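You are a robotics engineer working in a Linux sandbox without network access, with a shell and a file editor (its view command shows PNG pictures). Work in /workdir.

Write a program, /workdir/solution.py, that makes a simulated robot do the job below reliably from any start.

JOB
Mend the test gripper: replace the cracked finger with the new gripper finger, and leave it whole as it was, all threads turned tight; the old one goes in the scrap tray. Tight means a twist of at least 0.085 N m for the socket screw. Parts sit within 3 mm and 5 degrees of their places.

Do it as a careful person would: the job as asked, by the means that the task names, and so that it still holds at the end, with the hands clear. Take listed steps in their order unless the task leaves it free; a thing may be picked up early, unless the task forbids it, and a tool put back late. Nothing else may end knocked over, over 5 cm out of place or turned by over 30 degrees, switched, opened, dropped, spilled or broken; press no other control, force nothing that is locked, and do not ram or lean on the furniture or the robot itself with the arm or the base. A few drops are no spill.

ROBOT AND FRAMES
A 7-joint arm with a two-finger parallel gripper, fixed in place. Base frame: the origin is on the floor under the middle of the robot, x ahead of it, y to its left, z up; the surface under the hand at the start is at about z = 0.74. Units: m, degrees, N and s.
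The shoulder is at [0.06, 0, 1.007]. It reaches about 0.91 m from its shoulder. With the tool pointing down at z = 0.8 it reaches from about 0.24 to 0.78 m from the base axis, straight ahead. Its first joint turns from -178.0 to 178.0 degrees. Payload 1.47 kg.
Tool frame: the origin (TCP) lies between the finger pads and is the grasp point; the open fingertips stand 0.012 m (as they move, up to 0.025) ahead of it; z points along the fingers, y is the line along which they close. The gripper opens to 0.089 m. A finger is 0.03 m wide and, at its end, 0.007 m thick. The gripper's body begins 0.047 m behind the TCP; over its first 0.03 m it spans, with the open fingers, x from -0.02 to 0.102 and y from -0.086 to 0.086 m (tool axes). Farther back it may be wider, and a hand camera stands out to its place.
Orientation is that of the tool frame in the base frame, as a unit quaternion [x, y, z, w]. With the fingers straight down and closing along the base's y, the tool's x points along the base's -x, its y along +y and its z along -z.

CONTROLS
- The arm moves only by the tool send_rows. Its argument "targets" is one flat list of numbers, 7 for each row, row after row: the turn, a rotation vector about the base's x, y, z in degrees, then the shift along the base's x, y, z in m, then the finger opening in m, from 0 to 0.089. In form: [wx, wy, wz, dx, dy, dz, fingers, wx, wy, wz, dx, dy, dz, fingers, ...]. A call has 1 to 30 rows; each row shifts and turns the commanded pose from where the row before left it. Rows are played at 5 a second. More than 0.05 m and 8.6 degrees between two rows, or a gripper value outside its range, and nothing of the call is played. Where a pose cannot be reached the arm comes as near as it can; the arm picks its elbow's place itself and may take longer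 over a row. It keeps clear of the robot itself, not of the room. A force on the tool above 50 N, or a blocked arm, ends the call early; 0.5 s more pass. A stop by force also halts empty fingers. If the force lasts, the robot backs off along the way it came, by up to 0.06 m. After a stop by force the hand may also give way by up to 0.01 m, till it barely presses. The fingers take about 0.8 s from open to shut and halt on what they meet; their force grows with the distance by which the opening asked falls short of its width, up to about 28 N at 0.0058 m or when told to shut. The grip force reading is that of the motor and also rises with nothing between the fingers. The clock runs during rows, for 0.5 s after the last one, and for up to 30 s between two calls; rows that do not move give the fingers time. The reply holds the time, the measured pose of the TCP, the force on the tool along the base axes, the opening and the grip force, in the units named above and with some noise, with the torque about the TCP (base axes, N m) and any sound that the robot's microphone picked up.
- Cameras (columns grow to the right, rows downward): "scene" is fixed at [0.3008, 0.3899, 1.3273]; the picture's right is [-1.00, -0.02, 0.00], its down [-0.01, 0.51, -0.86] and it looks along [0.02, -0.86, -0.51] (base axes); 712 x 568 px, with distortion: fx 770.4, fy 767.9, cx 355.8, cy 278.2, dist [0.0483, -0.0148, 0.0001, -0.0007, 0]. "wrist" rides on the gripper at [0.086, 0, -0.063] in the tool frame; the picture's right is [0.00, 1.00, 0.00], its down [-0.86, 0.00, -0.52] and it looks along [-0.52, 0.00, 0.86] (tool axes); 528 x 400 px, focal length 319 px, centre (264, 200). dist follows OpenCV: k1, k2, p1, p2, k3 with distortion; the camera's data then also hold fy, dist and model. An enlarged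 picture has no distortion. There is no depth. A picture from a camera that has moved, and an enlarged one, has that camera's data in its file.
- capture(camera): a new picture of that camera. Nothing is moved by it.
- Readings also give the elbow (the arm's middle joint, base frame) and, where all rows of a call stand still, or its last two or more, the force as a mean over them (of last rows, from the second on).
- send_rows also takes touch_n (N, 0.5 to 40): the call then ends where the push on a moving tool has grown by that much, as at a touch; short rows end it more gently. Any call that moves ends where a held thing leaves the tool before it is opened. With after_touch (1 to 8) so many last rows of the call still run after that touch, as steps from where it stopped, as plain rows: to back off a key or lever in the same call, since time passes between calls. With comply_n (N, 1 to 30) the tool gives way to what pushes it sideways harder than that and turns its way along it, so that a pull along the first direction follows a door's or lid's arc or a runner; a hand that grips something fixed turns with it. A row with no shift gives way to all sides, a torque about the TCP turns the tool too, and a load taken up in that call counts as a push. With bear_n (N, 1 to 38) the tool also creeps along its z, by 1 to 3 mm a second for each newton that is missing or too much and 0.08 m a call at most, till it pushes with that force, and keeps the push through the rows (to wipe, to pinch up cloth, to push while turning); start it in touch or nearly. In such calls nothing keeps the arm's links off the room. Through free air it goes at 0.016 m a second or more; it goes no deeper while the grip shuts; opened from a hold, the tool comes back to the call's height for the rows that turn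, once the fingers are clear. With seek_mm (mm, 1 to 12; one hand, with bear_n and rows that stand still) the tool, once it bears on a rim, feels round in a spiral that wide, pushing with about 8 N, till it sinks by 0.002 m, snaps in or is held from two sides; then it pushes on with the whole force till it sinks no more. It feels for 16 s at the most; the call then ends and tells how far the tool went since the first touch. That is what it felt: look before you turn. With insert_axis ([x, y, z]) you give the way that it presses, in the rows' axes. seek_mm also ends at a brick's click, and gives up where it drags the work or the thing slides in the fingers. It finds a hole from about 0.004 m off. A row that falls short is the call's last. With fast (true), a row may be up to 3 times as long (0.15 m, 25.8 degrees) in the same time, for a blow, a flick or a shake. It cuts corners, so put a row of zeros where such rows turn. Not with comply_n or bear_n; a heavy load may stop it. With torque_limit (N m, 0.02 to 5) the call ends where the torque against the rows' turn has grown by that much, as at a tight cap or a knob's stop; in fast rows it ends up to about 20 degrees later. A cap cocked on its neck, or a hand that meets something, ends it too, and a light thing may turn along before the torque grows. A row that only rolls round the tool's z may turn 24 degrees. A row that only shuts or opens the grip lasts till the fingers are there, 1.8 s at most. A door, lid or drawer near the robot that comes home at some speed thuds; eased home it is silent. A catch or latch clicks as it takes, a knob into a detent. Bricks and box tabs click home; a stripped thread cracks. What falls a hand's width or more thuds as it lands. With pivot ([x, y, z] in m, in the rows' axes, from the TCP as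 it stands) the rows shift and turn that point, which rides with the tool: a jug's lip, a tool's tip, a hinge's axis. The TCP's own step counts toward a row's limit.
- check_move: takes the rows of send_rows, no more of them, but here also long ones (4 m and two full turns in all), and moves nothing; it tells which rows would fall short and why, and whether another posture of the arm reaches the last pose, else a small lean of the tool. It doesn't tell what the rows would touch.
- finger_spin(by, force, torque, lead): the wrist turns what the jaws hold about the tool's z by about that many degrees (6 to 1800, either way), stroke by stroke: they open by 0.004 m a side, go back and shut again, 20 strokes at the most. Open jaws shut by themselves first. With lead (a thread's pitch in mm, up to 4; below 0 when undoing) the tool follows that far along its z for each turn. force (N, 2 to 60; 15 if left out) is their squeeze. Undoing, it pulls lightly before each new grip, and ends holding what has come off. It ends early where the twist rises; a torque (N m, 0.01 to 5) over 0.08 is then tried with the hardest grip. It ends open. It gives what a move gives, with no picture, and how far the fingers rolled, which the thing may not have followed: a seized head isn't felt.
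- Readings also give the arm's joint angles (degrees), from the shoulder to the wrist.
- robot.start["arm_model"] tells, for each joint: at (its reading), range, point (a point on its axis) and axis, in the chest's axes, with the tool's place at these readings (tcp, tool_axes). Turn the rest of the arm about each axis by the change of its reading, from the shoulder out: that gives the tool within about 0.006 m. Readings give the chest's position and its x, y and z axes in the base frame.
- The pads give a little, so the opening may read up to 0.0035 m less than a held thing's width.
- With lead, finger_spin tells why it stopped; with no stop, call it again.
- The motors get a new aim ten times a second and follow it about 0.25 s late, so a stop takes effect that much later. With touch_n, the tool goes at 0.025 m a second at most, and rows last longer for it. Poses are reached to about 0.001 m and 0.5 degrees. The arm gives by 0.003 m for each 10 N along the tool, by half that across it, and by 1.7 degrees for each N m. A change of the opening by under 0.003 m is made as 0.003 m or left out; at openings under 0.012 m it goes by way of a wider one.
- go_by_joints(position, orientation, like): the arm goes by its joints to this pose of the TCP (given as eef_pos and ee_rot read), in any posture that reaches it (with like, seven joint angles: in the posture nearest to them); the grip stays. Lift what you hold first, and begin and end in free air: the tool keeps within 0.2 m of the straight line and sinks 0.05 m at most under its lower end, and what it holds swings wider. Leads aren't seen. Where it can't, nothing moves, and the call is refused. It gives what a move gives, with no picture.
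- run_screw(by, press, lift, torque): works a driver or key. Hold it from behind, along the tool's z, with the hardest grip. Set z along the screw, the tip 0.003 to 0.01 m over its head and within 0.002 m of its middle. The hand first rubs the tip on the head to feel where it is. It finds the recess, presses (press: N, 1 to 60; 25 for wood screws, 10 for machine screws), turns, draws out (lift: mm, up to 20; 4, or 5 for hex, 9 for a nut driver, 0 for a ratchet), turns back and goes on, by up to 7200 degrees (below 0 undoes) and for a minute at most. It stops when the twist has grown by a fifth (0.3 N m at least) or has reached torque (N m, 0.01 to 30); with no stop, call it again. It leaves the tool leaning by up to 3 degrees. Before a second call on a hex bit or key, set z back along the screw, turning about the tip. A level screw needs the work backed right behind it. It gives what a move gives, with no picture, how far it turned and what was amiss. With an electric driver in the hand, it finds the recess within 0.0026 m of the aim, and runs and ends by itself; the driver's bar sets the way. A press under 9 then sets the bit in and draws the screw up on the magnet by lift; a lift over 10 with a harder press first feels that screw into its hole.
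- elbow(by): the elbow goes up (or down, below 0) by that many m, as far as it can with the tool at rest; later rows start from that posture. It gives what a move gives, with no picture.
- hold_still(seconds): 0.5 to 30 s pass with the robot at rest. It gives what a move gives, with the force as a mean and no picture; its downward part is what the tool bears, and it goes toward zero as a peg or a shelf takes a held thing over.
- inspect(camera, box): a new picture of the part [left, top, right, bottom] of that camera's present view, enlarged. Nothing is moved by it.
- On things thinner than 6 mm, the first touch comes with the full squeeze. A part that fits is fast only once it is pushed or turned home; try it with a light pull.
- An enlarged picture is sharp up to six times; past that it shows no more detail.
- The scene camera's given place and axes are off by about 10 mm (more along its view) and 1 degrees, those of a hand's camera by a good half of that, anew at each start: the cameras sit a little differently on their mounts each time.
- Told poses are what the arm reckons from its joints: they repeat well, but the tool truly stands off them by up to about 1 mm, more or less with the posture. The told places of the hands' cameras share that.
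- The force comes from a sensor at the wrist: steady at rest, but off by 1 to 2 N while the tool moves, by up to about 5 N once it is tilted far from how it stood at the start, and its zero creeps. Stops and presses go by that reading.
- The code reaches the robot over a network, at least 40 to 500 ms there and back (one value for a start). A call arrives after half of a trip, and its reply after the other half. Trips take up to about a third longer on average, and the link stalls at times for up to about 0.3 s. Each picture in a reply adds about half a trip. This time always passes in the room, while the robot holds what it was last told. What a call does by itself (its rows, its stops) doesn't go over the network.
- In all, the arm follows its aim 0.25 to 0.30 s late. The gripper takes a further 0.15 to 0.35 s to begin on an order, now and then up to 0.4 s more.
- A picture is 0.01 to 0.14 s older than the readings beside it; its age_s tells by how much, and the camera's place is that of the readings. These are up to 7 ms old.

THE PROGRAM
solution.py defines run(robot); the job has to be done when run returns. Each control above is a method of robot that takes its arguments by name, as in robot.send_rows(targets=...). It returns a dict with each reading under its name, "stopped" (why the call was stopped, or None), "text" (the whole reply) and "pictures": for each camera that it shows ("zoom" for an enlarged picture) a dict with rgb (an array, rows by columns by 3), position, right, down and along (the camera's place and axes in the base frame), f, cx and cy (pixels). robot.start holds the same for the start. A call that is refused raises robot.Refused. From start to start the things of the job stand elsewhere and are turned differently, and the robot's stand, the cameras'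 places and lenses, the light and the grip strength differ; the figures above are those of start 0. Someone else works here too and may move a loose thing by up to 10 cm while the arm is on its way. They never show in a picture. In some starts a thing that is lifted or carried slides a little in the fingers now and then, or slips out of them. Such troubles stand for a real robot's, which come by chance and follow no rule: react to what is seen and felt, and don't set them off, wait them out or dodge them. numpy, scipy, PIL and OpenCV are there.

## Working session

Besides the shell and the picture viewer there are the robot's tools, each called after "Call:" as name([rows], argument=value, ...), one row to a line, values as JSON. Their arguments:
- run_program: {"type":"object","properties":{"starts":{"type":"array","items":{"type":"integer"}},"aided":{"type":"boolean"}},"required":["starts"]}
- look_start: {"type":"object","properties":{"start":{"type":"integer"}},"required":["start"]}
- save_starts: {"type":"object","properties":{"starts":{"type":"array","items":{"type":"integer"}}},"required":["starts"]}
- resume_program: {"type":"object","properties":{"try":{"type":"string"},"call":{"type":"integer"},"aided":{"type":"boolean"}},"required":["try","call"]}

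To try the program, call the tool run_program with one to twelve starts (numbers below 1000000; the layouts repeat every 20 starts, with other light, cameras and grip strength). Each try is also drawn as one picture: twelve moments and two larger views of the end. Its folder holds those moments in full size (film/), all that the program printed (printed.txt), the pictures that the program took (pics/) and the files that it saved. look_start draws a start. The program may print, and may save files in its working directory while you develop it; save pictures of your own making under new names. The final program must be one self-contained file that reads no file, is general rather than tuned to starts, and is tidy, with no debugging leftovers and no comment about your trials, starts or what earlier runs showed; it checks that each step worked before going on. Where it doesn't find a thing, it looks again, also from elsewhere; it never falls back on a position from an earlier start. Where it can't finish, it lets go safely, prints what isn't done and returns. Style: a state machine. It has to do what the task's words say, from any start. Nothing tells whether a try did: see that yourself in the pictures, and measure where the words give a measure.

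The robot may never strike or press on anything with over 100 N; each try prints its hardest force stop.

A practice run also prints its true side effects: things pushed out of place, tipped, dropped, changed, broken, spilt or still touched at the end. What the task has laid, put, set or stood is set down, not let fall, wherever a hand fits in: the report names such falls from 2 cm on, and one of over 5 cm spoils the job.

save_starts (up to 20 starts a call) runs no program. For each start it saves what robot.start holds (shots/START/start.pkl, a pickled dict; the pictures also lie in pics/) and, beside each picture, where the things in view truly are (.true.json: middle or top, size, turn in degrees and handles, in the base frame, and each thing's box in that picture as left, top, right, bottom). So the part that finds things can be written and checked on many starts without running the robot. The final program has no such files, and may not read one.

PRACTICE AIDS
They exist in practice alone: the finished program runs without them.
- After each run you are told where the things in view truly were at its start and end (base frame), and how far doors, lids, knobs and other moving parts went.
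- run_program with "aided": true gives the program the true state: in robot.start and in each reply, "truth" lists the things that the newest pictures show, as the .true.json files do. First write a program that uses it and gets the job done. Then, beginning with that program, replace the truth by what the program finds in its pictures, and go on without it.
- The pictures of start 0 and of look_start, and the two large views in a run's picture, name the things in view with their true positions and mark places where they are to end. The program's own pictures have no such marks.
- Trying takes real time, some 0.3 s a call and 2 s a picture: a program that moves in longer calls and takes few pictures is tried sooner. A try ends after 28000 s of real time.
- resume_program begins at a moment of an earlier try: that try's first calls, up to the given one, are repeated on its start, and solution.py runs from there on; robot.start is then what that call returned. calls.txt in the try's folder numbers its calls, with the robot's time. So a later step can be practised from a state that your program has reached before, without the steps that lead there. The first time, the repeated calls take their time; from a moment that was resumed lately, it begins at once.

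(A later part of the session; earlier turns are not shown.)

```bash
cd /workdir; cat dev/off.py dev/lg.py dev/t10.py dev/t11.py dev/lay.py dev/pk.py; ls runs/010_start8 runs/011_start8 shots/0 shots/0/pics; cat shots/0/pics/000_scene.true.json
```

```text
# offline helpers
import glob,sys,pickle,json,time
for f in sorted(glob.glob('/workdir/src/*.py')): exec(open(f).read())
sys.path.insert(0,'/workdir/dev')
from mont import mont
def true_fixture(T):
    cf=T['cracked finger'][0]; yaw=cf['yaw']+90; f=Pose.flat([*cf['centre'][:2],BENCH],yaw)
    return Pose.flat(f(0.037,-0.003,0),yaw)
def load(run,n,cal=None):
    r=pickle.load(open(f'{run}/{n}.pkl','rb')); cam,p=list(r['pictures'].items())[0]
    v=View(p,(r.get('cal',np.zeros(6)) if cal is None else cal) if p['position'][2]<1.25 else np.zeros(6))
    v.tool=Pose(*r['tool']) if 'tool' in r else None; v.gap=r.get('gap'); v.T={}
    if v.tool is not None and v.gap is not None: v.hand=[Part(None,v.tool(b)) for b in hand_shape(v.gap)[:6]]
    for t in r.get('truth') or []: v.T.setdefault(t['name'],[]).append(t)
    return v
def draw(v,pose=None,parts=(),k=2,hand=False):
    im=cv2.resize(np.clip(v.rgb[:,:,::-1],0,255).astype(np.uint8),None,fx=k,fy=k,interpolation=cv2.INTER_CUBIC)
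    if pose is not None:
        for look,pts,n in outline(v,pose,parts):
            for q in v.project(pose(pts)) if len(pts) else []: cv2.circle(im,tuple(int(round((c+0.5)*k-0.5)) for c in q),1,(0,255,255),-1)
    for h in v.hand if hand else []: cv2.polylines(im,[np.int32((cv2.convexHull(np.float32(v.project(h.corners)))+0.5)*k)],True,(255,0,255),1)
    return im
import json,sys,numpy as np
from scipy.spatial.transform import Rotation as Rot
run=sys.argv[1]; a,b=int(sys.argv[2]),int(sys.argv[3]); names=sys.argv[4:] 
for l in open(f'/workdir/runs/{run}/log.jsonl'):
    e=json.loads(l); r=e['reply']
    if not a<=e['n']<=b or 'eef_pos' not in r: continue
    R=Rot.from_quat(r['ee_rot']).as_matrix(); p=np.array(r['eef_pos'])
    opt={k:v for k,v in e['args'].items() if k not in('targets','position','orientation','like')}
    s=f"{e['n']} {e['tag'][:12]} t{r['t']} r{len(e['args'].get('targets',[]))//7} {' '.join(f'{k[:4]}={v}' for k,v in opt.items())} p{np.round(p*1000,1).tolist()} y{np.degrees(np.arctan2(R[1,0],R[0,0])):.0f} F{r['ft_force']} T{r['wrist_torque']} g{r['finger_gap']*1000:.1f}"
    for t in r.get('truth',[]):
        for n in names:
            if n=='q': continue
            if n.lstrip('@') in t['name']:
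                c=np.array(t['centre']); s+=f" |{t['name'][:5]} {np.round(((c-p)@R if n[0]=='@' else c)*1000).astype(int).tolist()} y{t['yaw']:.0f} t{t['tilt']}"
    if 'q' in names: s+=' q'+str(r['joint angles'])
    odd=[x for x in r['text'].split('\n') if not x.startswith(('t:','eef_pos','ee_rot','ft_force','mean force','wrist_torque','finger_gap','grip_force','joint angles','elbow','joints allow','chest'))]
    print(s,' '.join(odd)[:int(__import__('os').environ.get('W',90))])
exec(open('/workdir/dev/off.py').read())
import time
for s in range(20):
    m=pickle.load(open(f'/workdir/shots/{s}/start.pkl','rb')); T={}
    for f in glob.glob(f'/workdir/shots/{s}/pics/*.true.json'):
        d=json.load(open(f)); d=d if isinstance(d,list) else d.get('things',d)
        for t in d: T.setdefault(t['name'],[]).append(t)
    F=true_fixture(T); out=f'{s:2d}'
    for V in (['scene'],['scene','wrist']):
        t=time.time(); P,q=search([View(m['pictures'][c]) for c in V],FIXTURE_MARKS,[0.3,0],0.8,0.012)
        out+=f"  {np.round(F.local(P.p)[:2]*1000)} {wrap(P.yaw-F.yaw):.0f} q{q:.2f} {time.time()-t:.1f}s"
    print(out)
for run in sorted(glob.glob('/workdir/runs/0*/survey.pkl')):
    run=run[:-11]
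    try: v=load(run,'survey',np.zeros(6)); F=true_fixture(v.T)
    except Exception as e: continue
    if run.split('/')[-1][:3] in('009','011','010'): continue
    t=time.time(); P,q=search([v],FIXTURE_MARKS,F.p+[0.02,0.01,0],0.15,0.006); out=f"{run[-10:]} fx{np.round(F.local(P.p)[:2]*1000)} {wrap(P.yaw-F.yaw):.0f} q{q:.2f}"
    off=lambda p:~((np.abs(P.local(p)[...,0]-0.014)<0.12)&(np.abs(P.local(p)[...,1]-0.034)<0.08))
    for name,M,per,d in (('gripper finger',FINGER_MARKS,360,(-0.037,0.003,0)),('hex key',HANDLE_MARKS,180,(0,0,0)),('tool block',BLOCK_MARKS,180,(0,0,0)),('scrap tray',TRAY_MARKS,180,(0,0,0))):
        Q,q=search([v],M,F.p,0.3,0.004,per,off)
        if name in v.T: t0=v.T[name][0]; out+=f" | {np.round((Q(*d)-t0['centre'])[:2]*1000).astype(int)} {wrap(Q.yaw-t0['yaw']-90,per):.0f} q{q:.2f}"
        else: out+=f' | none q{q:.2f}'
    print(out,f'{time.time()-t:.1f}s')
exec(open('/workdir/dev/off.py').read())
class R: start=pickle.load(open('/workdir/shots/0/start.pkl','rb'))
a=Arm(R); t=time.time()
for z in (0.837,0.9):
  for pit in(-20,0,10,15,20,30):
    print(z,pit,' '.join((lambda q:'  -    ' if q is None else f'{q[4]:3.0f}/{q[5]:3.0f}')(a.posture(Pose([0.06+r,0,z],tool_down(yaw,pit)))) for yaw in(0,45,90) for r in(0.45,0.56,0.64,0.72,0.755)))
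print(time.time()-t)
# block holes
ims=[]
for r in('010_start16','010_start8','010_start3'):
    v=load('/workdir/runs/'+r,'kz1'); b=v.T['tool block'][0]; k=v.T['hex key'][0]; B=Pose.flat([*b['centre'][:2],BENCH],b['yaw'])
    if B.local(k['centre'])[0]<0: B=Pose.flat(B.p,B.yaw+180)
    P,q=fit_shape([v],block_shape(),lambda x:B.nudged([0,0,x[0],x[1],x[2],0]),3,0.003); ims.append(draw(v,P,block_shape())); print(q,B.local(P.p))
    for h in block_shape()[1:]:
        Q,q=fit_shape([v],[h],lambda x:P.nudged([0,0,0,x[0],x[1],0]),2,0.003); print('  ',np.round(P.local(Q.p)*1000,1),round(q,2))
mont('/workdir/dev/m.png',ims,3,640)
import json,pickle,numpy as np
for s in range(20):
    t=json.load(open(f'shots/{s}/pics/000_scene.true.json'))['things']
    d=pickle.load(open(f'shots/{s}/start.pkl','rb'))
    sc=[np.array(x['centre']) for x in t if x['name']=='socket screw']
    cf=[x for x in t if x['name']=='cracked finger'][0]
    a=np.radians(cf['yaw']+90); u=np.array([np.cos(a),np.sin(a),0]); v=np.array([-u[1],u[0],0])
    o=(sc[0]+sc[1])/2
    L=lambda p:(round(float((np.array(p)-o)@u),3),round(float((np.array(p)-o)@v),3))
    rad=np.degrees(np.arctan2(o[1],o[0]-0.06))
    out=f"{s:2d} r={np.hypot(o[0]-0.06,o[1]):.2f} rad={rad:4.0f} u={np.degrees(a):4.0f} base{L([0,0,0])} tcp{L(d['eef_pos'])} ch={d['chest position'][2]} sh={d['arm_model']['point'][0]}"
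    for n,k in (('gripper finger','nf'),('hex key','key'),('tool block','blk'),('scrap tray','tray'),('leaflet','lf')):
        x=[x for x in t if x['name']==n]
        if x: out+=f" {k}{L(x[0]['centre'])}@{(x[0]['yaw']-cf['yaw']+180)%360-180:.0f}"
    print(out)
import pickle,sys,cv2
sys.path.insert(0,'/workdir/dev')
from mont import mont
def load(run,n):
    r=pickle.load(open(f'{run}/{n}.pkl','rb')); return r,list(r['pictures'].values())[0]
if __name__=='__main__':
    run=sys.argv[1]
    mont('/workdir/dev/m.png',[load(run,n)[1]['rgb'][:,:,::-1].copy() for n in sys.argv[4:]],int(sys.argv[2]),int(sys.argv[3]))
runs/010_start8:
cal0.pkl
cal1.pkl
cal2.pkl
cal3.pkl
cal4.pkl
cal5.pkl
calls.txt
ch0.pkl
ch1.pkl
chs.pkl
f0.pkl
f1.pkl
film
film.png
g0.pkl
g1.pkl
g2.pkl
h0.pkl
h1.pkl
hw0.pkl
hw1.pkl
i0.pkl
i1.pkl
j0.pkl
j1.pkl
k7.pkl
k7z.pkl
k8.pkl
k8z.pkl
k9.pkl
k9z.pkl
kz0.pkl
kz0b.pkl
kz1.pkl
kz1b.pkl
log.jsonl
n0.pkl
n1.pkl
n2.pkl
n3.pkl
n4.pkl
n5.pkl
n6.pkl
p0.pkl
p1.pkl
pics
printed.txt
scr0.pkl
scr1.pkl
solution.py
survey.pkl
t0.pkl
t1.pkl
u0.pkl
u1.pkl

runs/011_start8:
cal0.pkl
cal1.pkl
cal2.pkl
cal3.pkl
cal4.pkl
cal5.pkl
calls.txt
film
film.png
g0.pkl
g0z.pkl
g1.pkl
g1z.pkl
g2.pkl
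g2z.pkl
ke115.pkl
ke115z.pkl
ke71.pkl
ke71z.pkl
kz0.pkl
kz1.pkl
log.jsonl
pics
printed.txt
scr0.pkl
scr1.pkl
solution.py
survey.pkl

shots/0:
pics
start.pkl

shots/0/pics:
000_scene.json
000_scene.png
000_scene.true.json
000_wrist.json
000_wrist.png
000_wrist.true.json
{"time_s": 0.0, "things": [{"name": "gripper finger", "centre": [0.125, -0.36, 0.75], "size": [0.025, 0.124, 0.02], "yaw": -2.0, "tilt": 0, "foot_top_z": [0.74, 0.76], "box": [508, 331, 532, 409]}, {"name": "socket screw", "centre": [0.301, -0.462, 0.773], "size": [0.01, 0.01, 0.021], "yaw": -135.0, "tilt": 0, "foot_top_z": [0.763, 0.784], "box": [367, 293, 375, 301]}, {"name": "socket screw", "centre": [0.282, -0.443, 0.773], "size": [0.01, 0.01, 0.021], "yaw": -135.0, "tilt": 0, "foot_top_z": [0.763, 0.784], "box": [382, 301, 389, 309]}, {"name": "cracked finger", "centre": [0.267, -0.425, 0.778], "size": [0.025, 0.124, 0.02], "yaw": -135.0, "tilt": 0, "foot_top_z": [0.768, 0.788], "box": [359, 293, 435, 345]}, {"name": "scrap", "top": [0.421, -0.293, 0.744], "size": [0.094, 0.144], "yaw": -135.0}, {"name": "scrap tray", "centre": [0.421, -0.293, 0.754], "size": [0.1, 0.15, 0.028], "yaw": -135.0, "tilt": 0, "foot_top_z": [0.74, 0.768], "box": [187, 342, 337, 460]}, {"name": "leaflet", "centre": [0.552, -0.541, 0.873], "size": [0.42, 0.193, 0.265], "yaw": -131.0, "tilt": 0, "foot_top_z": [0.74, 1.005], "box": [-13, 60, 345, 381]}, {"name": "plug-in relay", "centre": [0.513, -0.152, 0.758], "size": [0.028, 0.028, 0.036], "yaw": -135.0, "tilt": 0, "foot_top_z": [0.74, 0.776], "box": [121, 461, 165, 514]}, {"name": "plug-in relay", "centre": [0.561, -0.2, 0.758], "size": [0.028, 0.028, 0.036], "yaw": -135.0, "tilt": 0, "foot_top_z": [0.74, 0.776], "box": [87, 426, 129, 476]}, {"name": "hex key", "centre": [0.206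, -0.653, 0.797], "size": [0.016, 0.056, 0.102], "yaw": -123.0, "tilt": 2, "foot_top_z": [0.745, 0.849], "handles": [[0.205, -0.652, 0.839]], "box": [421, 183, 458, 236]}, {"name": "processor card", "centre": [0.616, -0.265, 0.776], "size": [0.08, 0.012, 0.056], "yaw": -135.0, "tilt": 1, "foot_top_z": [0.748, 0.804], "box": [30, 359, 110, 427]}, {"name": "motor driver", "centre": [0.477, -0.074, 0.753], "size": [0.03, 0.034, 0.026], "yaw": -135.0, "tilt": 0, "foot_top_z": [0.74, 0.766], "box": [136, 538, 188, 572]}]}
```

View /workdir/start0/pics/000_scene.png

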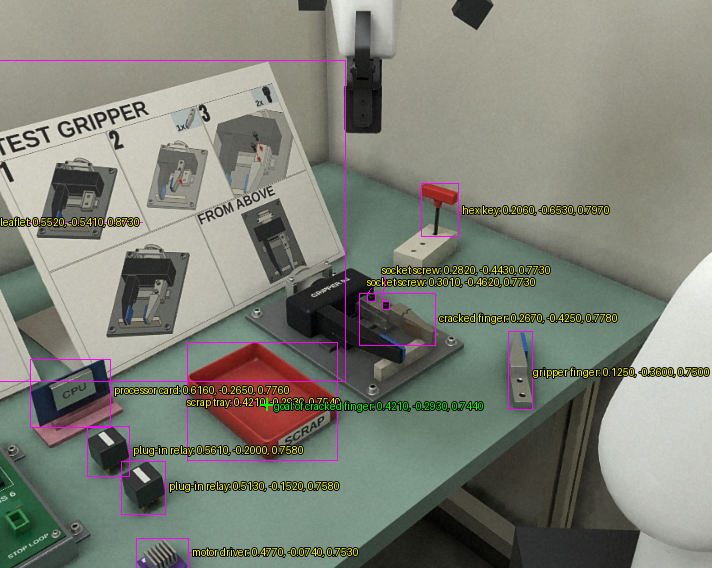

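View /workdir/runs/010_start8/film.png

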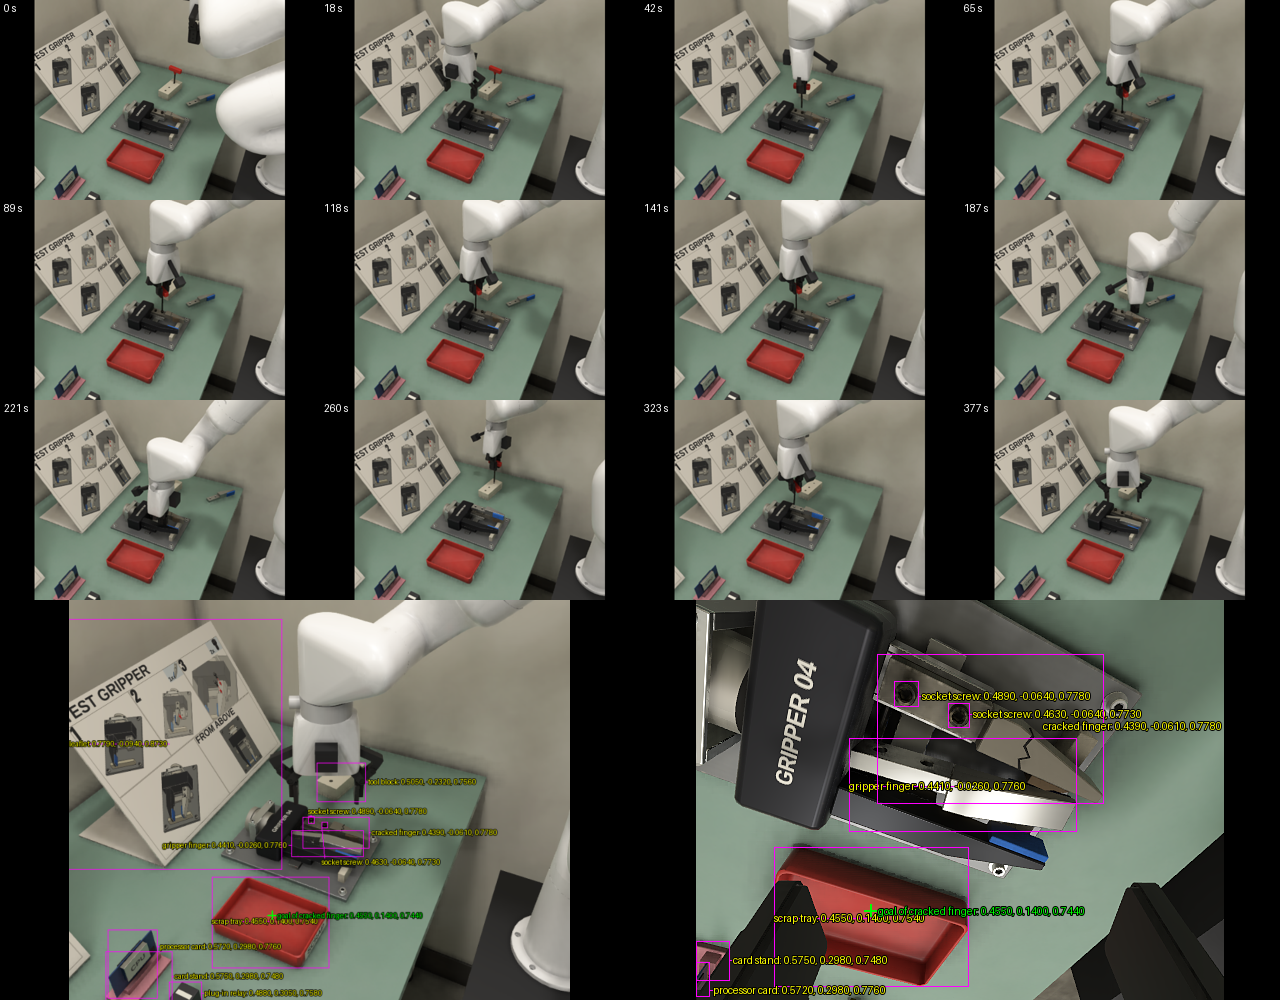

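```bash
cd /workdir; python3 dev/lay.py; cat runs/010_start8/printed.txt; sed -n '/^def run/,$p' runs/010_start8/solution.py; cat runs/011_start8/printed.txt
```

```text
 0 r=0.51 rad= -63 u= -45 base(-0.526, 0.114) tcp(-0.083, 0.107) ch=1.007 sh=[0.06, 0.0, 0.0] nf(-0.183, -0.052)@133 key(0.081, -0.202)@12 tray(-0.021, 0.204)@0 lf(0.247, 0.122)@4
 1 r=0.64 rad=  76 u=  90 base(-0.626, 0.214) tcp(-0.271, 0.036) ch=1.0071 sh=[0.06, 0.0, 0.0] nf(-0.092, -0.118)@-96 key(0.038, -0.146)@-7 tray(-0.021, 0.204)@0
 2 r=0.48 rad=  42 u=  45 base(-0.526, 0.064) tcp(-0.087, -0.083) ch=1.0069 sh=[0.06, 0.0, 0.0] nf(-0.109, -0.127)@158 key(0.04, -0.179)@31 blk(0.028, -0.157)@31 tray(-0.021, 0.204)@0
 3 r=0.58 rad=  43 u=  45 base(-0.626, 0.064) tcp(-0.093, 0.07) ch=1.007 sh=[0.06, 0.0, 0.0] nf(-0.163, -0.121)@71 key(0.026, -0.2)@11 blk(0.023, -0.175)@11 tray(-0.021, 0.204)@0
 4 r=0.56 rad= -61 u= -45 base(-0.576, 0.114) tcp(-0.124, 0.28) ch=1.007 sh=[0.06, 0.0, 0.0] nf(-0.054, -0.166)@-63 tray(-0.021, 0.204)@0
 5 r=0.53 rad=  48 u=  45 base(-0.576, 0.014) tcp(-0.116, -0.174) ch=1.0069 sh=[0.06, 0.0, 0.0] nf(-0.074, -0.156)@-81 key(0.0, -0.168)@4 blk(-0.0, -0.142)@4 lf(0.262, -0.062)@2
 6 r=0.58 rad=  48 u=  45 base(-0.626, 0.014) tcp(-0.256, 0.368) ch=1.0069 sh=[0.06, 0.0, 0.0] nf(-0.117, -0.147)@-12 tray(-0.022, 0.204)@0
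 7 r=0.51 rad= -63 u= -45 base(-0.526, 0.114) tcp(-0.106, -0.014) ch=1.0069 sh=[0.06, 0.0, 0.0] nf(-0.104, -0.141)@-18 key(0.088, -0.183)@18 blk(0.082, -0.158)@18 tray(-0.021, 0.204)@0
 8 r=0.42 rad=  -9 u=   0 base(-0.476, 0.064) tcp(-0.115, -0.022) ch=1.007 sh=[0.06, 0.0, 0.0] nf(-0.103, -0.165)@55 key(0.023, -0.193)@-10 blk(0.029, -0.168)@-10 tray(-0.021, 0.204)@0
 9 r=0.56 rad=  27 u=  45 base(-0.576, 0.214) tcp(-0.18, 0.302) ch=1.0071 sh=[0.06, 0.0, 0.0] nf(-0.137, -0.16)@-126 tray(-0.021, 0.203)@0
10 r=0.48 rad= -70 u= -45 base(-0.476, 0.164) tcp(-0.058, 0.362) ch=1.0069 sh=[0.06, 0.0, 0.0] nf(-0.079, -0.1)@-140 tray(-0.021, 0.204)@0 lf(0.283, 0.573)@0
11 r=0.59 rad= -55 u= -45 base(-0.626, 0.064) tcp(-0.117, 0.018) ch=1.0072 sh=[0.06, 0.0, 0.0] nf(-0.144, -0.182)@134 key(0.062, -0.161)@10 blk(0.06, -0.135)@10 tray(-0.021, 0.204)@0
12 r=0.53 rad=  43 u=  45 base(-0.576, 0.064) tcp(-0.192, 0.261) ch=1.0072 sh=[0.06, 0.0, 0.0] nf(-0.143, 0.017)@72 tray(-0.022, 0.204)@0
13 r=0.50 rad=  72 u=  90 base(-0.476, 0.214) tcp(-0.088, -0.142) ch=1.0072 sh=[0.06, 0.0, 0.0] nf(-0.147, -0.102)@6 key(0.1, -0.178)@5 blk(0.1, -0.152)@5
14 r=0.59 rad= -16 u=   0 base(-0.626, 0.164) tcp(-0.325, -0.157) ch=1.0069 sh=[0.06, 0.0, 0.0] nf(-0.097, -0.161)@52 key(0.041, -0.17)@22 blk(0.033, -0.145)@22
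15 r=0.60 rad=  33 u=  45 base(-0.626, 0.164) tcp(-0.263, 0.134) ch=1.007 sh=[0.06, 0.0, 0.0] nf(-0.154, -0.139)@-41 key(-0.049, -0.198)@-3 blk(-0.045, -0.172)@-3 tray(-0.021, 0.204)@0
16 r=0.45 rad= -22 u=   0 base(-0.476, 0.164) tcp(-0.05, 0.344) ch=1.0068 sh=[0.06, 0.0, 0.0] nf(-0.064, -0.194)@92 tray(-0.021, 0.204)@0
17 r=0.47 rad=  -2 u=   0 base(-0.526, 0.014) tcp(-0.109, 0.035) ch=1.007 sh=[0.06, 0.0, 0.0] nf(-0.146, -0.185)@-29 key(0.098, -0.175)@-1 blk(0.1, -0.149)@-1 tray(-0.021, 0.204)@0
18 r=0.45 rad= -22 u=   0 base(-0.476, 0.164) tcp(-0.017, -0.097) ch=1.0069 sh=[0.06, 0.0, 0.0] nf(-0.072, -0.128)@-49 key(0.048, -0.203)@12 blk(0.045, -0.177)@12 tray(-0.021, 0.204)@0 lf(0.275, 0.061)@-10
19 r=0.53 rad=  20 u=  45 base(-0.526, 0.264) tcp(-0.144, 0.353) ch=1.007 sh=[0.06, 0.0, 0.0] nf(-0.103, -0.104)@168 tray(-0.02, 0.204)@0
cal [-5.1 -7.5 -6.7 -0.9  0.  12.4] z 0.7935 worst 0.23
heads [7.1000e-01 4.0000e-02 7.8483e+02] 0.34 1.0
touch [ -2.1  -0.5 101. ] [-1.1 -0.5 99.3]
u0  [-3.0 T-0.01 y-165 z774 t0] [-2.2 T-0.01 y135 z775 t0] [1.3 T-0.02 y-40 z776 t0] [2.1 T-0.02 y-165 z776 t0] [2.8 T-0.02 y136 z777 t0] [3.4 T-0.02 y15 z778 t0] 4.1
touch [-1.1 -0.5 99.3] [ -2.6  -0.4 102. ]
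u1  [-2.6 T-0.01 y-164 z774 t0] [-0.8 T-0.01 y80 z775 t0] [2.0 T-0.01 y-43 z776 t0] [2.5 T-0.02 y-164 z776 t0] [3.1 T-0.02 y76 z777 t0] [7.5 T-0.02 y-48 z778 t0] 4.1
return 0.75 0.75
pick [-3.1 -0.5 16.5] None 0.0095 stopped in row 2: the force on the tool  0.0095
  seek 19.2 stops so far: 2, the hardest at 62 N
ins 0.87 [90.6 15.7 12.4] [90.  12.6 -4.9]
pick [ 2.8 -0.4 16.9] None 0.0095 stopped in row 3: the force on the tool  0.0095
ins 0.96 [12.4  0.3 -2. ] [12.4  0.3 -2. ]
old 0.0201 stopped in row 3: the force on the tool changed by as much as was asked; the commanded pose now lies on the row's line, as far along as the tool got
inhand [-0.2  0.1 -0. ] 0.4 0.92
fit [ 0.6 -0.5 19.2] [0.1, -0.3, 0.0]
wiggle [-0.5 -0.6 18.9] [-0.8, -0.1, 2.8]
stop [-0.1 -0.6 18.8] [-0.6, -0.4, 0.5]
touch [-0.1 -0.1 93.8] [ 0.  -0.1 93.5]
t0  [-4.7 T0.0 y87 z777 t0] [-5.4 T0.0 y147 z776 t0] [-6.5 T0.0 y-153 z775 t0] [-7.1 T0.01 y-93 z774 t0] [-2.9 T0.0 y141 z774 t0] [-1.1 T0.0 y-92 z773 t0] STOP stopped in row 15: the torque grew by the amount asked; the  4.5
tq [0.0, 0.1, 0.14, 0.13] []
touch [-0.1 -0.1 93.8] [-4.900e+00 -1.000e-01  1.025e+02]
t1  [-12.3 T0.01 y-21 z778 t0] STOP stopped in row 15: the torque grew by the amount asked; the  4.3
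tq [0.01, 0.03, 0.06, 0.08, 0.07, 0.09, 0.1] []
return 0.7758 0.7739
def run(robot):
    robot=Logged(robot); a,F=startup(robot); uy=F.yaw
    J=fetch_key(a,robot,uy)
    put(a,F(-0.03,-0.075,0.805),J(0,0,-KL),uy,step=0.025); J,C,q=key_in_hand(a,'k7',J)
    for u,n in((-0.013,'u0'),(0.013,'u1')): J=drive(a,robot,F,J,C,u,1,0.784,n)
    robot.tag='return'; return_key(a,robot,F,J)
    for i,(u,x) in enumerate(((-0.013,-0.003),(0.013,0.002))):
        robot.tag=f'pick{i}'
        put(a,F(u,0,0.7792+0.10),(x,0,0.025),uy,gap=0.02); put(a,F(u,0,0.7792+0.025),(x,0,0.025),uy); a.shot(f'p{i}',F(u,0,0.785),0.06)
        put(a,F(u,0,0.7792),(x,0,0.025),uy,step=0.005,touch_n=4); st=a.last['stopped']; a.grip(0); top=a.pose.local(F(u,0,0.788)); g=a.last['finger_gap']
        a.move(a.aim.p+[0,0,0.014],step=0.005,touch_n=6); st2=a.last['stopped']; a.move(a.aim.p+[0,0,0.012])
        print('pick',np.round(top*1000,1),st and st[:30],g,st2 and st2[:40],a.last['finger_gap'])
        if a.last['finger_gap']<0.005: return
        robot.tag=f'ins{i}'; tip=top*[1,0,1]+[0,0,0.021]
        P=true_finger(robot); put(a,P(u,0,0.055),tip,P.yaw,step=0.03); put(a,P(u-0.02,0,0.025),tip,P.yaw); a.shot(f'h{i}',a.pose(tip),0.04)
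        a.shot(f'hw{i}'); P=true_finger(robot); v=a.shot(f'f{i}',P(0,0,0.01),0.09)
        P,q=fit_shape([v],[p for p in finger_shape() if p.look!='blue' and p.corners[:,2].max()<0.015],lambda x:P.nudged([0,0,x[0],x[1],x[2],0]),3,0.002)
        put(a,P(u,0,0.013),tip,P.yaw); a.move(a.aim.p-[0,0,0.014],step=0.002,touch_n=3); e=np.round(P.local(a.pose(tip))*1000,1); t=a.last['t']
        if e[2]>6: a.rows([[0,0,0,0,0,0,0]]*2,bear_n=4,seek_mm=2); print('  seek',round(a.last['t']-t,1),a.last['text'].split('\n')[-1][-60:])
        a.shot(f'i{i}',P(u,0,0.01),0.05); print('ins',round(q,2),e,np.round(P.local(a.pose(tip))*1000,1))
        a.grip(0.02); a.move(a.pose.p+[0,0,0.04]); a.shot(f'j{i}',P(0,0,0.01),0.09); a.move(a.pose.p+[0,0,0.06])
    robot.tag='old'; gl=np.array([-0.034,0,0.0035]); O=Pose(F(0,0,0.768),F.R)
    put(a,O(gl)+[0,0,0.08],(0,0,0.025),uy,gap=0.034); put(a,O(-0.041,0,0.03),(0,0,0.025),uy); put(a,O(-0.041,0,0.004),(0,0,0.025),uy,step=0.005,touch_n=5); a.grip(0); I=a.pose.inverse()*O
    a.move(a.aim.p+[0,0,0.012],step=0.004,touch_n=8); print('old',a.last['finger_gap'],a.last['stopped']); a.move(a.aim.p+[0,0,0.025])
    put(a,F(0.016,0.202,0.805),I.p,uy,step=0.03); put(a,F(0.016,0.202,0.754),I.p,uy,step=0.02); a.move(a.aim.p-[0,0,0.014],step=0.003,touch_n=4); a.grip(0.034); a.move(a.pose.p+[0,0,0.08])
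    Z=[]
    for i,dy in enumerate((-90,0)):
        put(a,F(0,0,0.768),(0.03,0,0.09),uy+dy,gap=0.089); Z.append(a.shot(f'ch{i}',F(0,0,0.768),0.09))
    a.shot('chs',F(0,0,0.768),0.12,'scene')
    robot.tag='new'; P=true_finger(robot); a.move(a.pose.p*[1,1,0]+[0,0,0.90]); put(a,P(-0.04,0,0.11),(0,0,0.025),P.yaw,gap=0.036); put(a,P(-0.04,0,0.06),(0,0,0.025),P.yaw)
    parts=finger_shape(holes=False)+[Part(None,p.corners) for x in HOLES for p in screw_shape((x,0),0.021)]
    P,q=see_finger(a,robot,'n0',parts); put(a,P(-0.041,0,0.004),(0,0,0.025),P.yaw,step=0.02); a.grip(0); I=a.pose.inverse()*P; a.shot('n1')
    a.move(a.aim.p+[0,0,0.06],step=0.02); put(a,F(-0.01,-0.06,0.805),I.p,uy,step=0.03); v=a.shot('n2',a.pose(I(0,0,0.01)),0.09); G=a.pose*I
    G2,q=fit_shape([v],[p for p in parts if p.look!='blue' and (p.look is None or p.corners[:,2].max()<0.015)],lambda x:G.nudged([0,0,x[0],x[1],x[2],0]),3,0.002); print('inhand',np.round(G.local(G2.p)*1000,1),round(wrap(G2.yaw-G.yaw),1),round(q,2)); I=a.pose.inverse()*G2
    def hold(p,**k): T=Pose(F(*p),F.R)*I.inverse(); return a.move(T.p,T.R,**k)
    w=lambda:np.round(O.local(a.pose(I.p))*1000,1)
    hold((-0.001,0,0.80)); hold((-0.001,0,0.781)); a.shot('n3',F(0,0,0.78),0.09); hold((-0.001,0,0.764),step=0.002,touch_n=3); print('fit',w(),a.last['ft_force']); a.shot('n4',F(0,0,0.78),0.09)
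    if w()[2]>2:
        uu,vv=F.R[:,0],F.R[:,1]
        a.rows([[0,0,0,*(vv*k*0.0005),0] for k in(1,1,-1,-1,-1,-1,1,1)],bear_n=3); print('wiggle',w(),a.last['ft_force'])
    a.move(a.pose.p+F.R[:,0]*0.004,step=0.001,touch_n=3); print('stop',w(),a.last['ft_force']); a.shot('n5',F(0,0,0.78),0.09)
    a.grip(0.034); a.move(a.pose.p+[0,0,0.05]); a.shot('n6',F(0,0,0.78),0.09)
    robot.tag='key2'; J=fetch_key(a,robot,uy,'b')
    put(a,F(-0.03,-0.075,0.808),J(0,0,-KL),uy,step=0.025); J,C,q=key_in_hand(a,'k9',J)
    for u,n in((-0.013,'t0'),(0.013,'t1')): J=drive(a,robot,F,J,C,u,-1,0.788,n,8)
    robot.tag='return'; return_key(a,robot,F,J)
    sy=heading(np.array(robot.start['pictures']['scene']['along']))
    for i,(dy,g) in enumerate(((0,0.02),(90,0.02),(0,0.089))):
        y=radial(F.p)+wrap(sy+dy-radial(F.p),180); put(a,F(-0.03,0.03,0.88),(0,0,0),y,gap=g); a.grip(g); a.shot(f'g{i}',a.pose(0.02,0,-0.06),0.32,'scene')
cal [-7.5 -3.5 -8.6 -1.6 -0.6 12.8] z 0.7932 worst 0.14
heads [7.9000e-01 1.5000e-01 7.8421e+02] 0.5 1.0
g0 tip [-0.7 -0.5 95.5] [ 0.3 -0.5 93.6] lean [-1.   0.2] 0.89
 in  [-1.3 -0.1] d1.5>3.6 y-61z74t0 [-0.4, 0.7, 4.5]
 |0,0,0 g15.6 y-150z74t0F[0,-2,3] |0,0,1 g15.6 y-150z75t0F[0,0,3] |0,0,1 g15.6 y-149z76t0F[-1,-1,4] |0,0,0 g15.6 y-150z77t0F[0,0,2] |0,0,1 g15.6 y-149z78t0F[0,-1,2] |4,4,0 g15.6 y-147z78t0F[-1,0,4] 2073
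 end [-0.8  0.3  0.5] [-0.8  0.4 93.5] [ 0. -0.] 0
 out [-0.5, 0.0, -0.9] y-139z78t0 0
g1 tip [-0.8 -0.3 94.3] [ 0.2 -0.3 92.5] lean [-0.3 -0.1] 0.78
 in  [0.5 0.3] d1.1>3.5 y-61z74t0 [-1.5, 0.1, 3.6]
 |0,0,0 g15.6 y-148z74t0F[-1,-2,3] |0,0,0 g15.6 y-149z75t0F[-1,-2,4] |0,0,0 g15.6 y-149z76t0F[-2,0,4] |0,0,0 g15.6 y-150z77t0F[-1,-1,3] |0,0,0 g15.6 y-149z78t0F[-1,-1,4] |0,0,0 g15.6 y-146z78t0F[-1,-1,4] 2074
 end [-0.6  0.7 -0.6] [-0.6  0.8 92.4] [-0.  -0.1] 0
 out [-0.5, -0.6, -0.6] y-138z78t0 0
g2 tip [-0.8  0.4 93.8] [ 0.2  0.4 92. ] lean [-0.3 -0.2] 0.84
 in  [ 0.  -0.4] d2.1>4.4 y170z78t0 [-2.2, -0.5, 4.2]
 |15,20,128 g0.0 LOST
```

```bash
cd /workdir; ls runs/011_start8/pics | head -20; cat runs/011_start8/pics/$(ls runs/011_start8/pics | grep json | sed -n 5p); echo; head -12 runs/011_start8/calls.txt; df -h . | tail -1; du -sh runs; cat dev/mont.py; W=400 python3 dev/lg.py 011_start3 20 50 | cut -c1-330
```

```text
000_scene.json
000_scene.png
000_wrist.json
000_wrist.png
005_wrist.json
005_wrist.png
007_wrist.json
007_wrist.png
009_wrist.json
009_wrist.png
012_wrist.json
012_wrist.png
014_wrist.json
014_wrist.png
017_wrist.json
017_wrist.png
019_wrist.json
019_wrist.png
021_zoom.json
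021_zoom.png
{"position": [0.5283, -0.0259, 0.9859], "right": [0.9885, -0.1515, -0.0022], "down": [-0.1505, -0.9833, 0.1021], "along": [-0.0177, -0.1005, -0.9948], "f": 318.9, "cx": 264.0, "cy": 200.0, "age_s": 0.043}
1 1.0 s send_rows
2 4.3 s go_by_joints
3 5.8 s send_rows
4 5.8 s capture
5 7.5 s send_rows
6 7.6 s capture
7 10.5 s send_rows
8 10.6 s capture
9 12.1 s send_rows
10 12.2 s capture
11 15.1 s send_rows
12 15.2 s capture
/dev/vda        252G  2.6G   79G   4% /
1.2G	runs
import cv2,sys,numpy as np
def mont(out,files,cols,w=None):
    ims=[cv2.imread(f) if isinstance(f,str) else f for f in files]
    w=w or ims[0].shape[1]; h=int(ims[0].shape[0]*w/ims[0].shape[1])
    ims=[cv2.resize(i,(w,h),interpolation=cv2.INTER_AREA if i.shape[1]>w else cv2.INTER_CUBIC) for i in ims]
    while len(ims)%cols: ims.append(np.zeros_like(ims[0]))
    cv2.imwrite(out,np.vstack([np.hstack(ims[i:i+cols]) for i in range(0,len(ims),cols)]))
if __name__=='__main__':
    mont(sys.argv[1],sys.argv[4:],int(sys.argv[2]),int(sys.argv[3]))
21  t35.7 r2  p[474.5, 382.4, 910.6] y45 F[0.2, 0.3, 0.2] T[-0.02, 0.03, 0.0] g44.8 
22  t38.4 r9  p[647.5, 273.6, 908.9] y111 F[0.1, 0.6, 0.1] T[-0.07, 0.02, 0.0] g44.8 
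24  t41.3 r7  p[648.1, 273.1, 899.4] y56 F[0.4, 0.3, 0.1] T[-0.04, 0.09, 0.0] g44.8 
26  t43.8 r1  p[646.9, 271.1, 870.4] y56 F[0.2, 0.2, 0.2] T[-0.03, 0.04, 0.01] g44.8 
27  t46.0 r3  p[647.9, 271.6, 838.8] y56 F[0.1, 0.1, -0.2] T[-0.02, 0.02, 0.0] g44.8 
28  t48.2 r1  p[647.9, 271.6, 838.8] y56 F[0.0, 0.2, -0.1] T[0.0, 0.02, 0.0] g15.7 
29  t49.7 r3  p[647.4, 271.6, 868.6] y56 F[0.1, 0.1, -0.5] T[-0.01, 0.03, 0.0] g15.7 
30  t51.0 r1  p[647.5, 272.3, 900.9] y56 F[0.2, 0.1, 0.2] T[-0.02, 0.04, -0.01] g15.7 
31  t53.1 r6  p[522.7, 346.3, 896.9] y45 F[0.1, -0.1, -0.4] T[0.03, 0.01, 0.02] g15.7 
32 s0 t54.6 r3  p[487.4, 396.8, 892.4] y45 F[0.1, 0.0, -0.3] T[0.0, 0.03, 0.01] g15.7 
35 s0 t57.1 r1  p[488.1, 396.5, 879.9] y45 F[0.2, 0.3, -0.4] T[-0.03, 0.03, 0.01] g15.7 
36 s0 t59.2 r7 touc=3 p[487.8, 396.9, 870.8] y45 F[-0.1, 0.0, 0.4] T[-0.05, 0.02, 0.0] g15.7 stopped in row 6: the force on the tool changed by as much as was asked; the commanded pose now lies on the row's line, as far along as the tool got
37 s0 t60.3 r1  p[487.6, 396.8, 884.3] y45 F[0.2, 0.3, -0.5] T[-0.04, 0.05, 0.0] g15.7 
38 s0 t61.5 r1  p[479.2, 387.9, 879.7] y45 F[0.4, 0.0, -0.2] T[0.01, 0.06, 0.0] g15.7 
39 s0 t63.0 r3 bear=4 p[479.3, 388.5, 875.7] y45 F[0.7, 1.2, 1.2] T[0.06, -0.06, 0.01] g15.7 
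40 s0 t66.2 r12 bear=4 pivo=[0.00013257404833449788, -0.0005662355322336518, -0.09280062903572477] p[477.9, 388.8, 873.4] y115 F[-0.5, 2.3, 3.4] T[0.21, 0.08, -0.01] g15.7 
41 s0 t68.6 r1  p[478.1, 388.9, 873.6] y115 F[0.2, 0.2, -0.1] T[-0.02, 0.04, 0.0] g88.8 
42 s0 t69.6 r1  p[478.8, 385.8, 871.0] y115 F[0.1, 0.2, 0.0] T[-0.03, 0.02, 0.01] g88.8 
43 s0 t71.9 r7  p[479.4, 385.5, 869.9] y-45 F[0.4, -0.3, 0.3] T[0.04, 0.02, 0.0] g88.8 
44 s0 t73.0 r1  p[478.9, 387.1, 872.6] y-45 F[0.2, 0.0, 0.0] T[0.0, 0.05, 0.0] g88.8 
45 s0 t75.2 r1  p[479.0, 387.1, 872.5] y-45 F[0.2, 0.2, 0.1] T[0.0, 0.0, 0.0] g15.7 
46 s0 t78.7 r11 bear=3 torq=0.3 p[477.6, 387.1, 873.1] y-147 F[-2.0, -2.2, 4.0] T[-0.13, 0.24, -0.01] g15.7 
47 s0 t81.2 r1  p[477.6, 387.0, 873.0] y-146 F[0.0, 0.1, 0.0] T[-0.02, 0.01, 0.01] g88.8 
48 s0 t85.1 r15  p[478.4, 387.2, 872.5] y-128 F[0.3, 0.2, -0.2] T[-0.04, 0.04, 0.0] g88.8 
49 s0 t86.2 r1  p[479.6, 387.8, 872.7] y-127 F[0.2, 0.0, 0.0] T[-0.01, 0.03, 0.03] g88.8 
50 s0 t88.3 r1  p[478.9, 387.6, 872.8] y-127 F[0.0, 0.0, 0.3] T[-0.01, 0.02, 0.01] g15.7 
```

```bash
cd /workdir; for s in 0 3 13 16 17; do echo == $s; cut -c1-200 runs/010_start$s/printed.txt | grep -v '^[ut][01] '; done; cat runs/011_start3/printed.txt | cut -c1-420
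```

```text
== 0
cal [-4.6  8.  -3.2  3.8 -0.3  6.5] z 0.7926 worst 0.1
heads [-5.2000e-01  6.0000e-01  7.8471e+02] 0.16 0.91
touch [ 0.  -0.5 95.4] [ 1.4 -0.5 92.9]
touch [ 1.4 -0.5 92.9] [ 1.5 -0.5 92.6]
return 0.7453 0.7453
pick [-2.9  0.3 16.8] None 0.0096 stopped in row 2: the force on the tool  0.0096
ins 1.0 [-12.9  -0.3   4.6] [-12.9  -0.3   4.6]
pick [ 1.8  0.2 17.1] None 0.0096 stopped in row 2: the force on the tool  0.0083
ins 0.81 [12.2  0.5  3.1] [12.2  0.5  3.1]
old 0.02 stopped in row 4: the force on the tool changed by as much as was asked; the commanded pose now lies on the row's line, as far along as the tool got
inhand [-1.   0.5 -0. ] 0.3 0.91
fit [ 0.1 -0.  18.5] [0.3, 0.1, 0.6]
wiggle [-0.4  0.1 18.6] [0.7, 0.7, 2.9]
stop [ 1.5 -0.5 18.3] [0.7, 0.0, 0.5]
touch [-1.6 -0.1 95.8] [ -5.7  -0.3 103.1]
touch [-1.6 -0.1 95.8] [ -5.2  -0.3 102.3]
tq [0.03, 0.04, 0.05, 0.09, 0.1, 0.1, 0.1] []
return 0.7768 0.7753
== 3
cal [ 5.   7.3 -2.5 -6.8  1.4  5.9] z 0.7924 worst 0.22
heads [-6.5000e-01  1.7000e-01  7.8441e+02] 0.16 1.0
touch [-0.3  0.1 93.8] [ 0.   0.1 93.2]
touch [ 0.   0.1 93.2] [ 0.2  0.  93. ]
return 0.7426 0.7426
pick [-3.3 -0.2 15.7] None 0.0097 None 0.0097
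  seek 18.5 st axes: [[1.0, 0.0, 0.0], [0.0, 1.0, 0.0], [0.0, 0.0, 1.0]]
ins 0.91 [-13.9  -0.    9. ] [-16.6   0.4  -0.5]
pick [ 1.8  0.1 16.9] None 0.0097 None 0.0097
ins 0.81 [12.4 -0.8 -0.8] [12.4 -0.8 -0.8]
old 0.02 None
inhand [-0.2 -0.   0. ] 0.0 0.94
fit [-1.   0.1  0.1] [0.3, 0.4, 0.0]
stop [-0.5  0.3  0.1] [-0.4, -0.1, -0.1]
touch [-2.9 -0.6 94. ] [-3.1 -0.5 94.4]
tq [0.01, 0.01, 0.01, 0.02, 0.24, 0.3, 0.37] []
touch [-2.9 -0.6 94. ] [-3.  -0.5 94.2]
return 0.77 0.7439
== 13
cal [ -0.  -10.6  -3.9   1.    5.2  10. ] z 0.7921 worst 0.12
heads [-4.4000e-01  7.6000e-01  7.8403e+02] -0.16 1.0
touch [-0.7 -0.6 93.8] [-2.  -0.6 96.3]
touch [-2.  -0.6 96.3] [ -4.   -0.6 100.2]
return 0.7453 0.7453
pick [-3.7 -0.  15.9] None 0.0096 stopped in row 2: the force on the tool  0.0096
ins 0.97 [-12.7   0.2  -1.2] [-12.7   0.2  -1.2]
pick [ 1.9 -0.3 16.2] None 0.009 stopped in row 2: the force on the tool  0.0
== 16
cal [-5.6  1.   2.1 -3.2 -1.2 -4.2] z 0.792 worst 0.25
heads [-9.2000e-01  5.0000e-02  7.8359e+02] -0.28 0.79
touch [-0.1 -0.3 94.3] [ 1.  -0.3 92.4]
touch [ 1.  -0.3 92.4] [-0.1 -0.3 94.4]
return 0.7453 0.7453
pick [-3.6 -0.2 15.8] None 0.0097 None 0.0097
ins 0.95 [-13.2   0.1  -0.3] [-13.2   0.1  -0.3]
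pick [ 1.8  0.  16. ] None 0.0097 None 0.0097
ins 0.78 [13.   0.1 -0.4] [13.   0.1 -0.4]
old 0.0199 None
inhand [-0.3  0.2 -0. ] 0.1 0.88
fit [-0.7 -0.1  0.4] [-0.4, 0.0, 0.0]
stop [ 0.7 -0.3  0.4] [-1.2, 0.0, -0.2]
touch [-0.3 -0.8 94. ] [ 0.5 -0.8 92.5]
tq [0.01, 0.01, 0.01, 0.15, 0.21, 0.27, 0.3] []
touch [-0.3 -0.8 94. ] [-1.2 -0.8 95.4]
tq [0.01, 0.01, 0.01, 0.01, 0.01, 0.18, 0.37] []
return 0.7445 0.7445
== 17
cal [-18.7   3.3  -1.1   2.5  -3.1  13.9] z 0.7923 worst 0.35
heads [1.4000e-01 1.1300e+00 7.8301e+02] 0.53 0.98
touch [ -0.4   0.3 101.4] [ 0.6  0.3 99.4]
touch [ 0.6  0.3 99.4] [ -3.5   0.2 106.9]
return 0.7817 0.7555
pick [-3.2 -0.1 16.7] None 0.0096 stopped in row 2: the force on the tool  0.0096
  seek 5.1 d from two sides; the commanded pose is now the measured one
ins 0.0 [-12.6 230.2  29.5] [-12.5 230.   29.4]
pick [ 2.4  0.  16.6] None 0.0096 stopped in row 3: the force on the tool  0.0096
  seek 4.9 d from two sides; the commanded pose is now the measured one
ins 0.0 [ -7.4 233.   32.4] [ -7.1 233.1  32.7]
old 0.0256 stopped in row 3: the force on the tool changed by as much as was asked; the commanded pose now lies on the row's line, as far along as the tool got
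inhand [ 0.3  0.5 -0. ] 0.4 0.91
fit [ 0.2 -0.2 19.4] [-0.1, 0.1, 0.8]
wiggle [-0.8 -0.4 19.4] [0.0, -0.1, 1.0]
stop [ 1.8 -0.3 19.5] [0.2, 0.2, -0.1]
touch [ 1.6  0.4 91.8] [ 1.3  0.3 92.3]
tq [0.01, 0.0, -0.01, 0.0, 0.0, 0.12, 0.37] []
touch [ 1.6  0.4 91.8] [ -3.2   0.2 100.3]
tq [0.05, 0.06, 0.07, 0.1, 0.09, 0.1, 0.13] []
return 0.7779 0.7774
cal [ 7.9  7.4 -2.3 -6.9  2.   6.1] z 0.7926 worst 0.28
heads [-5.9000e-01  2.0000e-01  7.8478e+02] 0.2 0.99
g0 tip [ 1.7 -0.1 92. ] [ 1.3 -0.  92.8] lean [-1.2 -0.1] 0.67
 in  [ 0.4 -0.7] d1.1>3.4 y-16z74t0 [-0.5, 2.3, 3.4]
 |0,0,0 g15.7 y-98z74t0F[-2,-2,4] |0,0,0 g15.7 y-98z75t0F[-2,-1,4] |0,0,0 g15.7 y-97z76t0F[-2,-1,4] |0,0,0 g15.7 y-98z77t0F[-1,-1,4] |0,0,0 g15.7 y-98z78t0F[0,-1,3] |0,0,1 g15.7 y-96z78t0F[-1,-1,3] 2080
 end [-4.   0.2  0.8] [-2.   0.3 93.8] [-1.2 -0. ] 0
 out [-0.1, 0.4, -0.7] y-92z78t0 1
g1 tip [-2.1  0.8 94.7] [-0.5  0.6 91.7] lean [-1.3 -0. ] 0.84
 in  [0.5 0.1] d1.0>3.7 y-15z74t0 [0.6, -1.0, 3.2]
 |1,1,0 g15.7 y-97z74t0F[0,0,2] |0,0,0 g15.7 y-98z75t0F[-2,0,3] |0,0,0 g15.7 y-98z76t0F[-2,0,2] |0,0,0 g15.7 y-98z77t0F[0,0,2] |0,0,1 g15.7 y-97z78t0F[0,0,3] |0,0,0 g15.7 y-95z78t0F[-1,0,4] 2080
 end [-3.7  0.4  2.2] [-2.8  0.4 95.2] [-0.6  0. ] 0
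 out [0.1, 0.0, -0.7] y-91z78t0 0
g2 tip [-0.5 -0.  92. ] [-0.9  0.  92.7] lean [-0.5  0.1] 0.57
 in  [-0.2  0. ] d1.8>4.3 y-141z78t0 [-0.2, 0.2, 3.7]
 |15,19,30 g0.0 LOST
```

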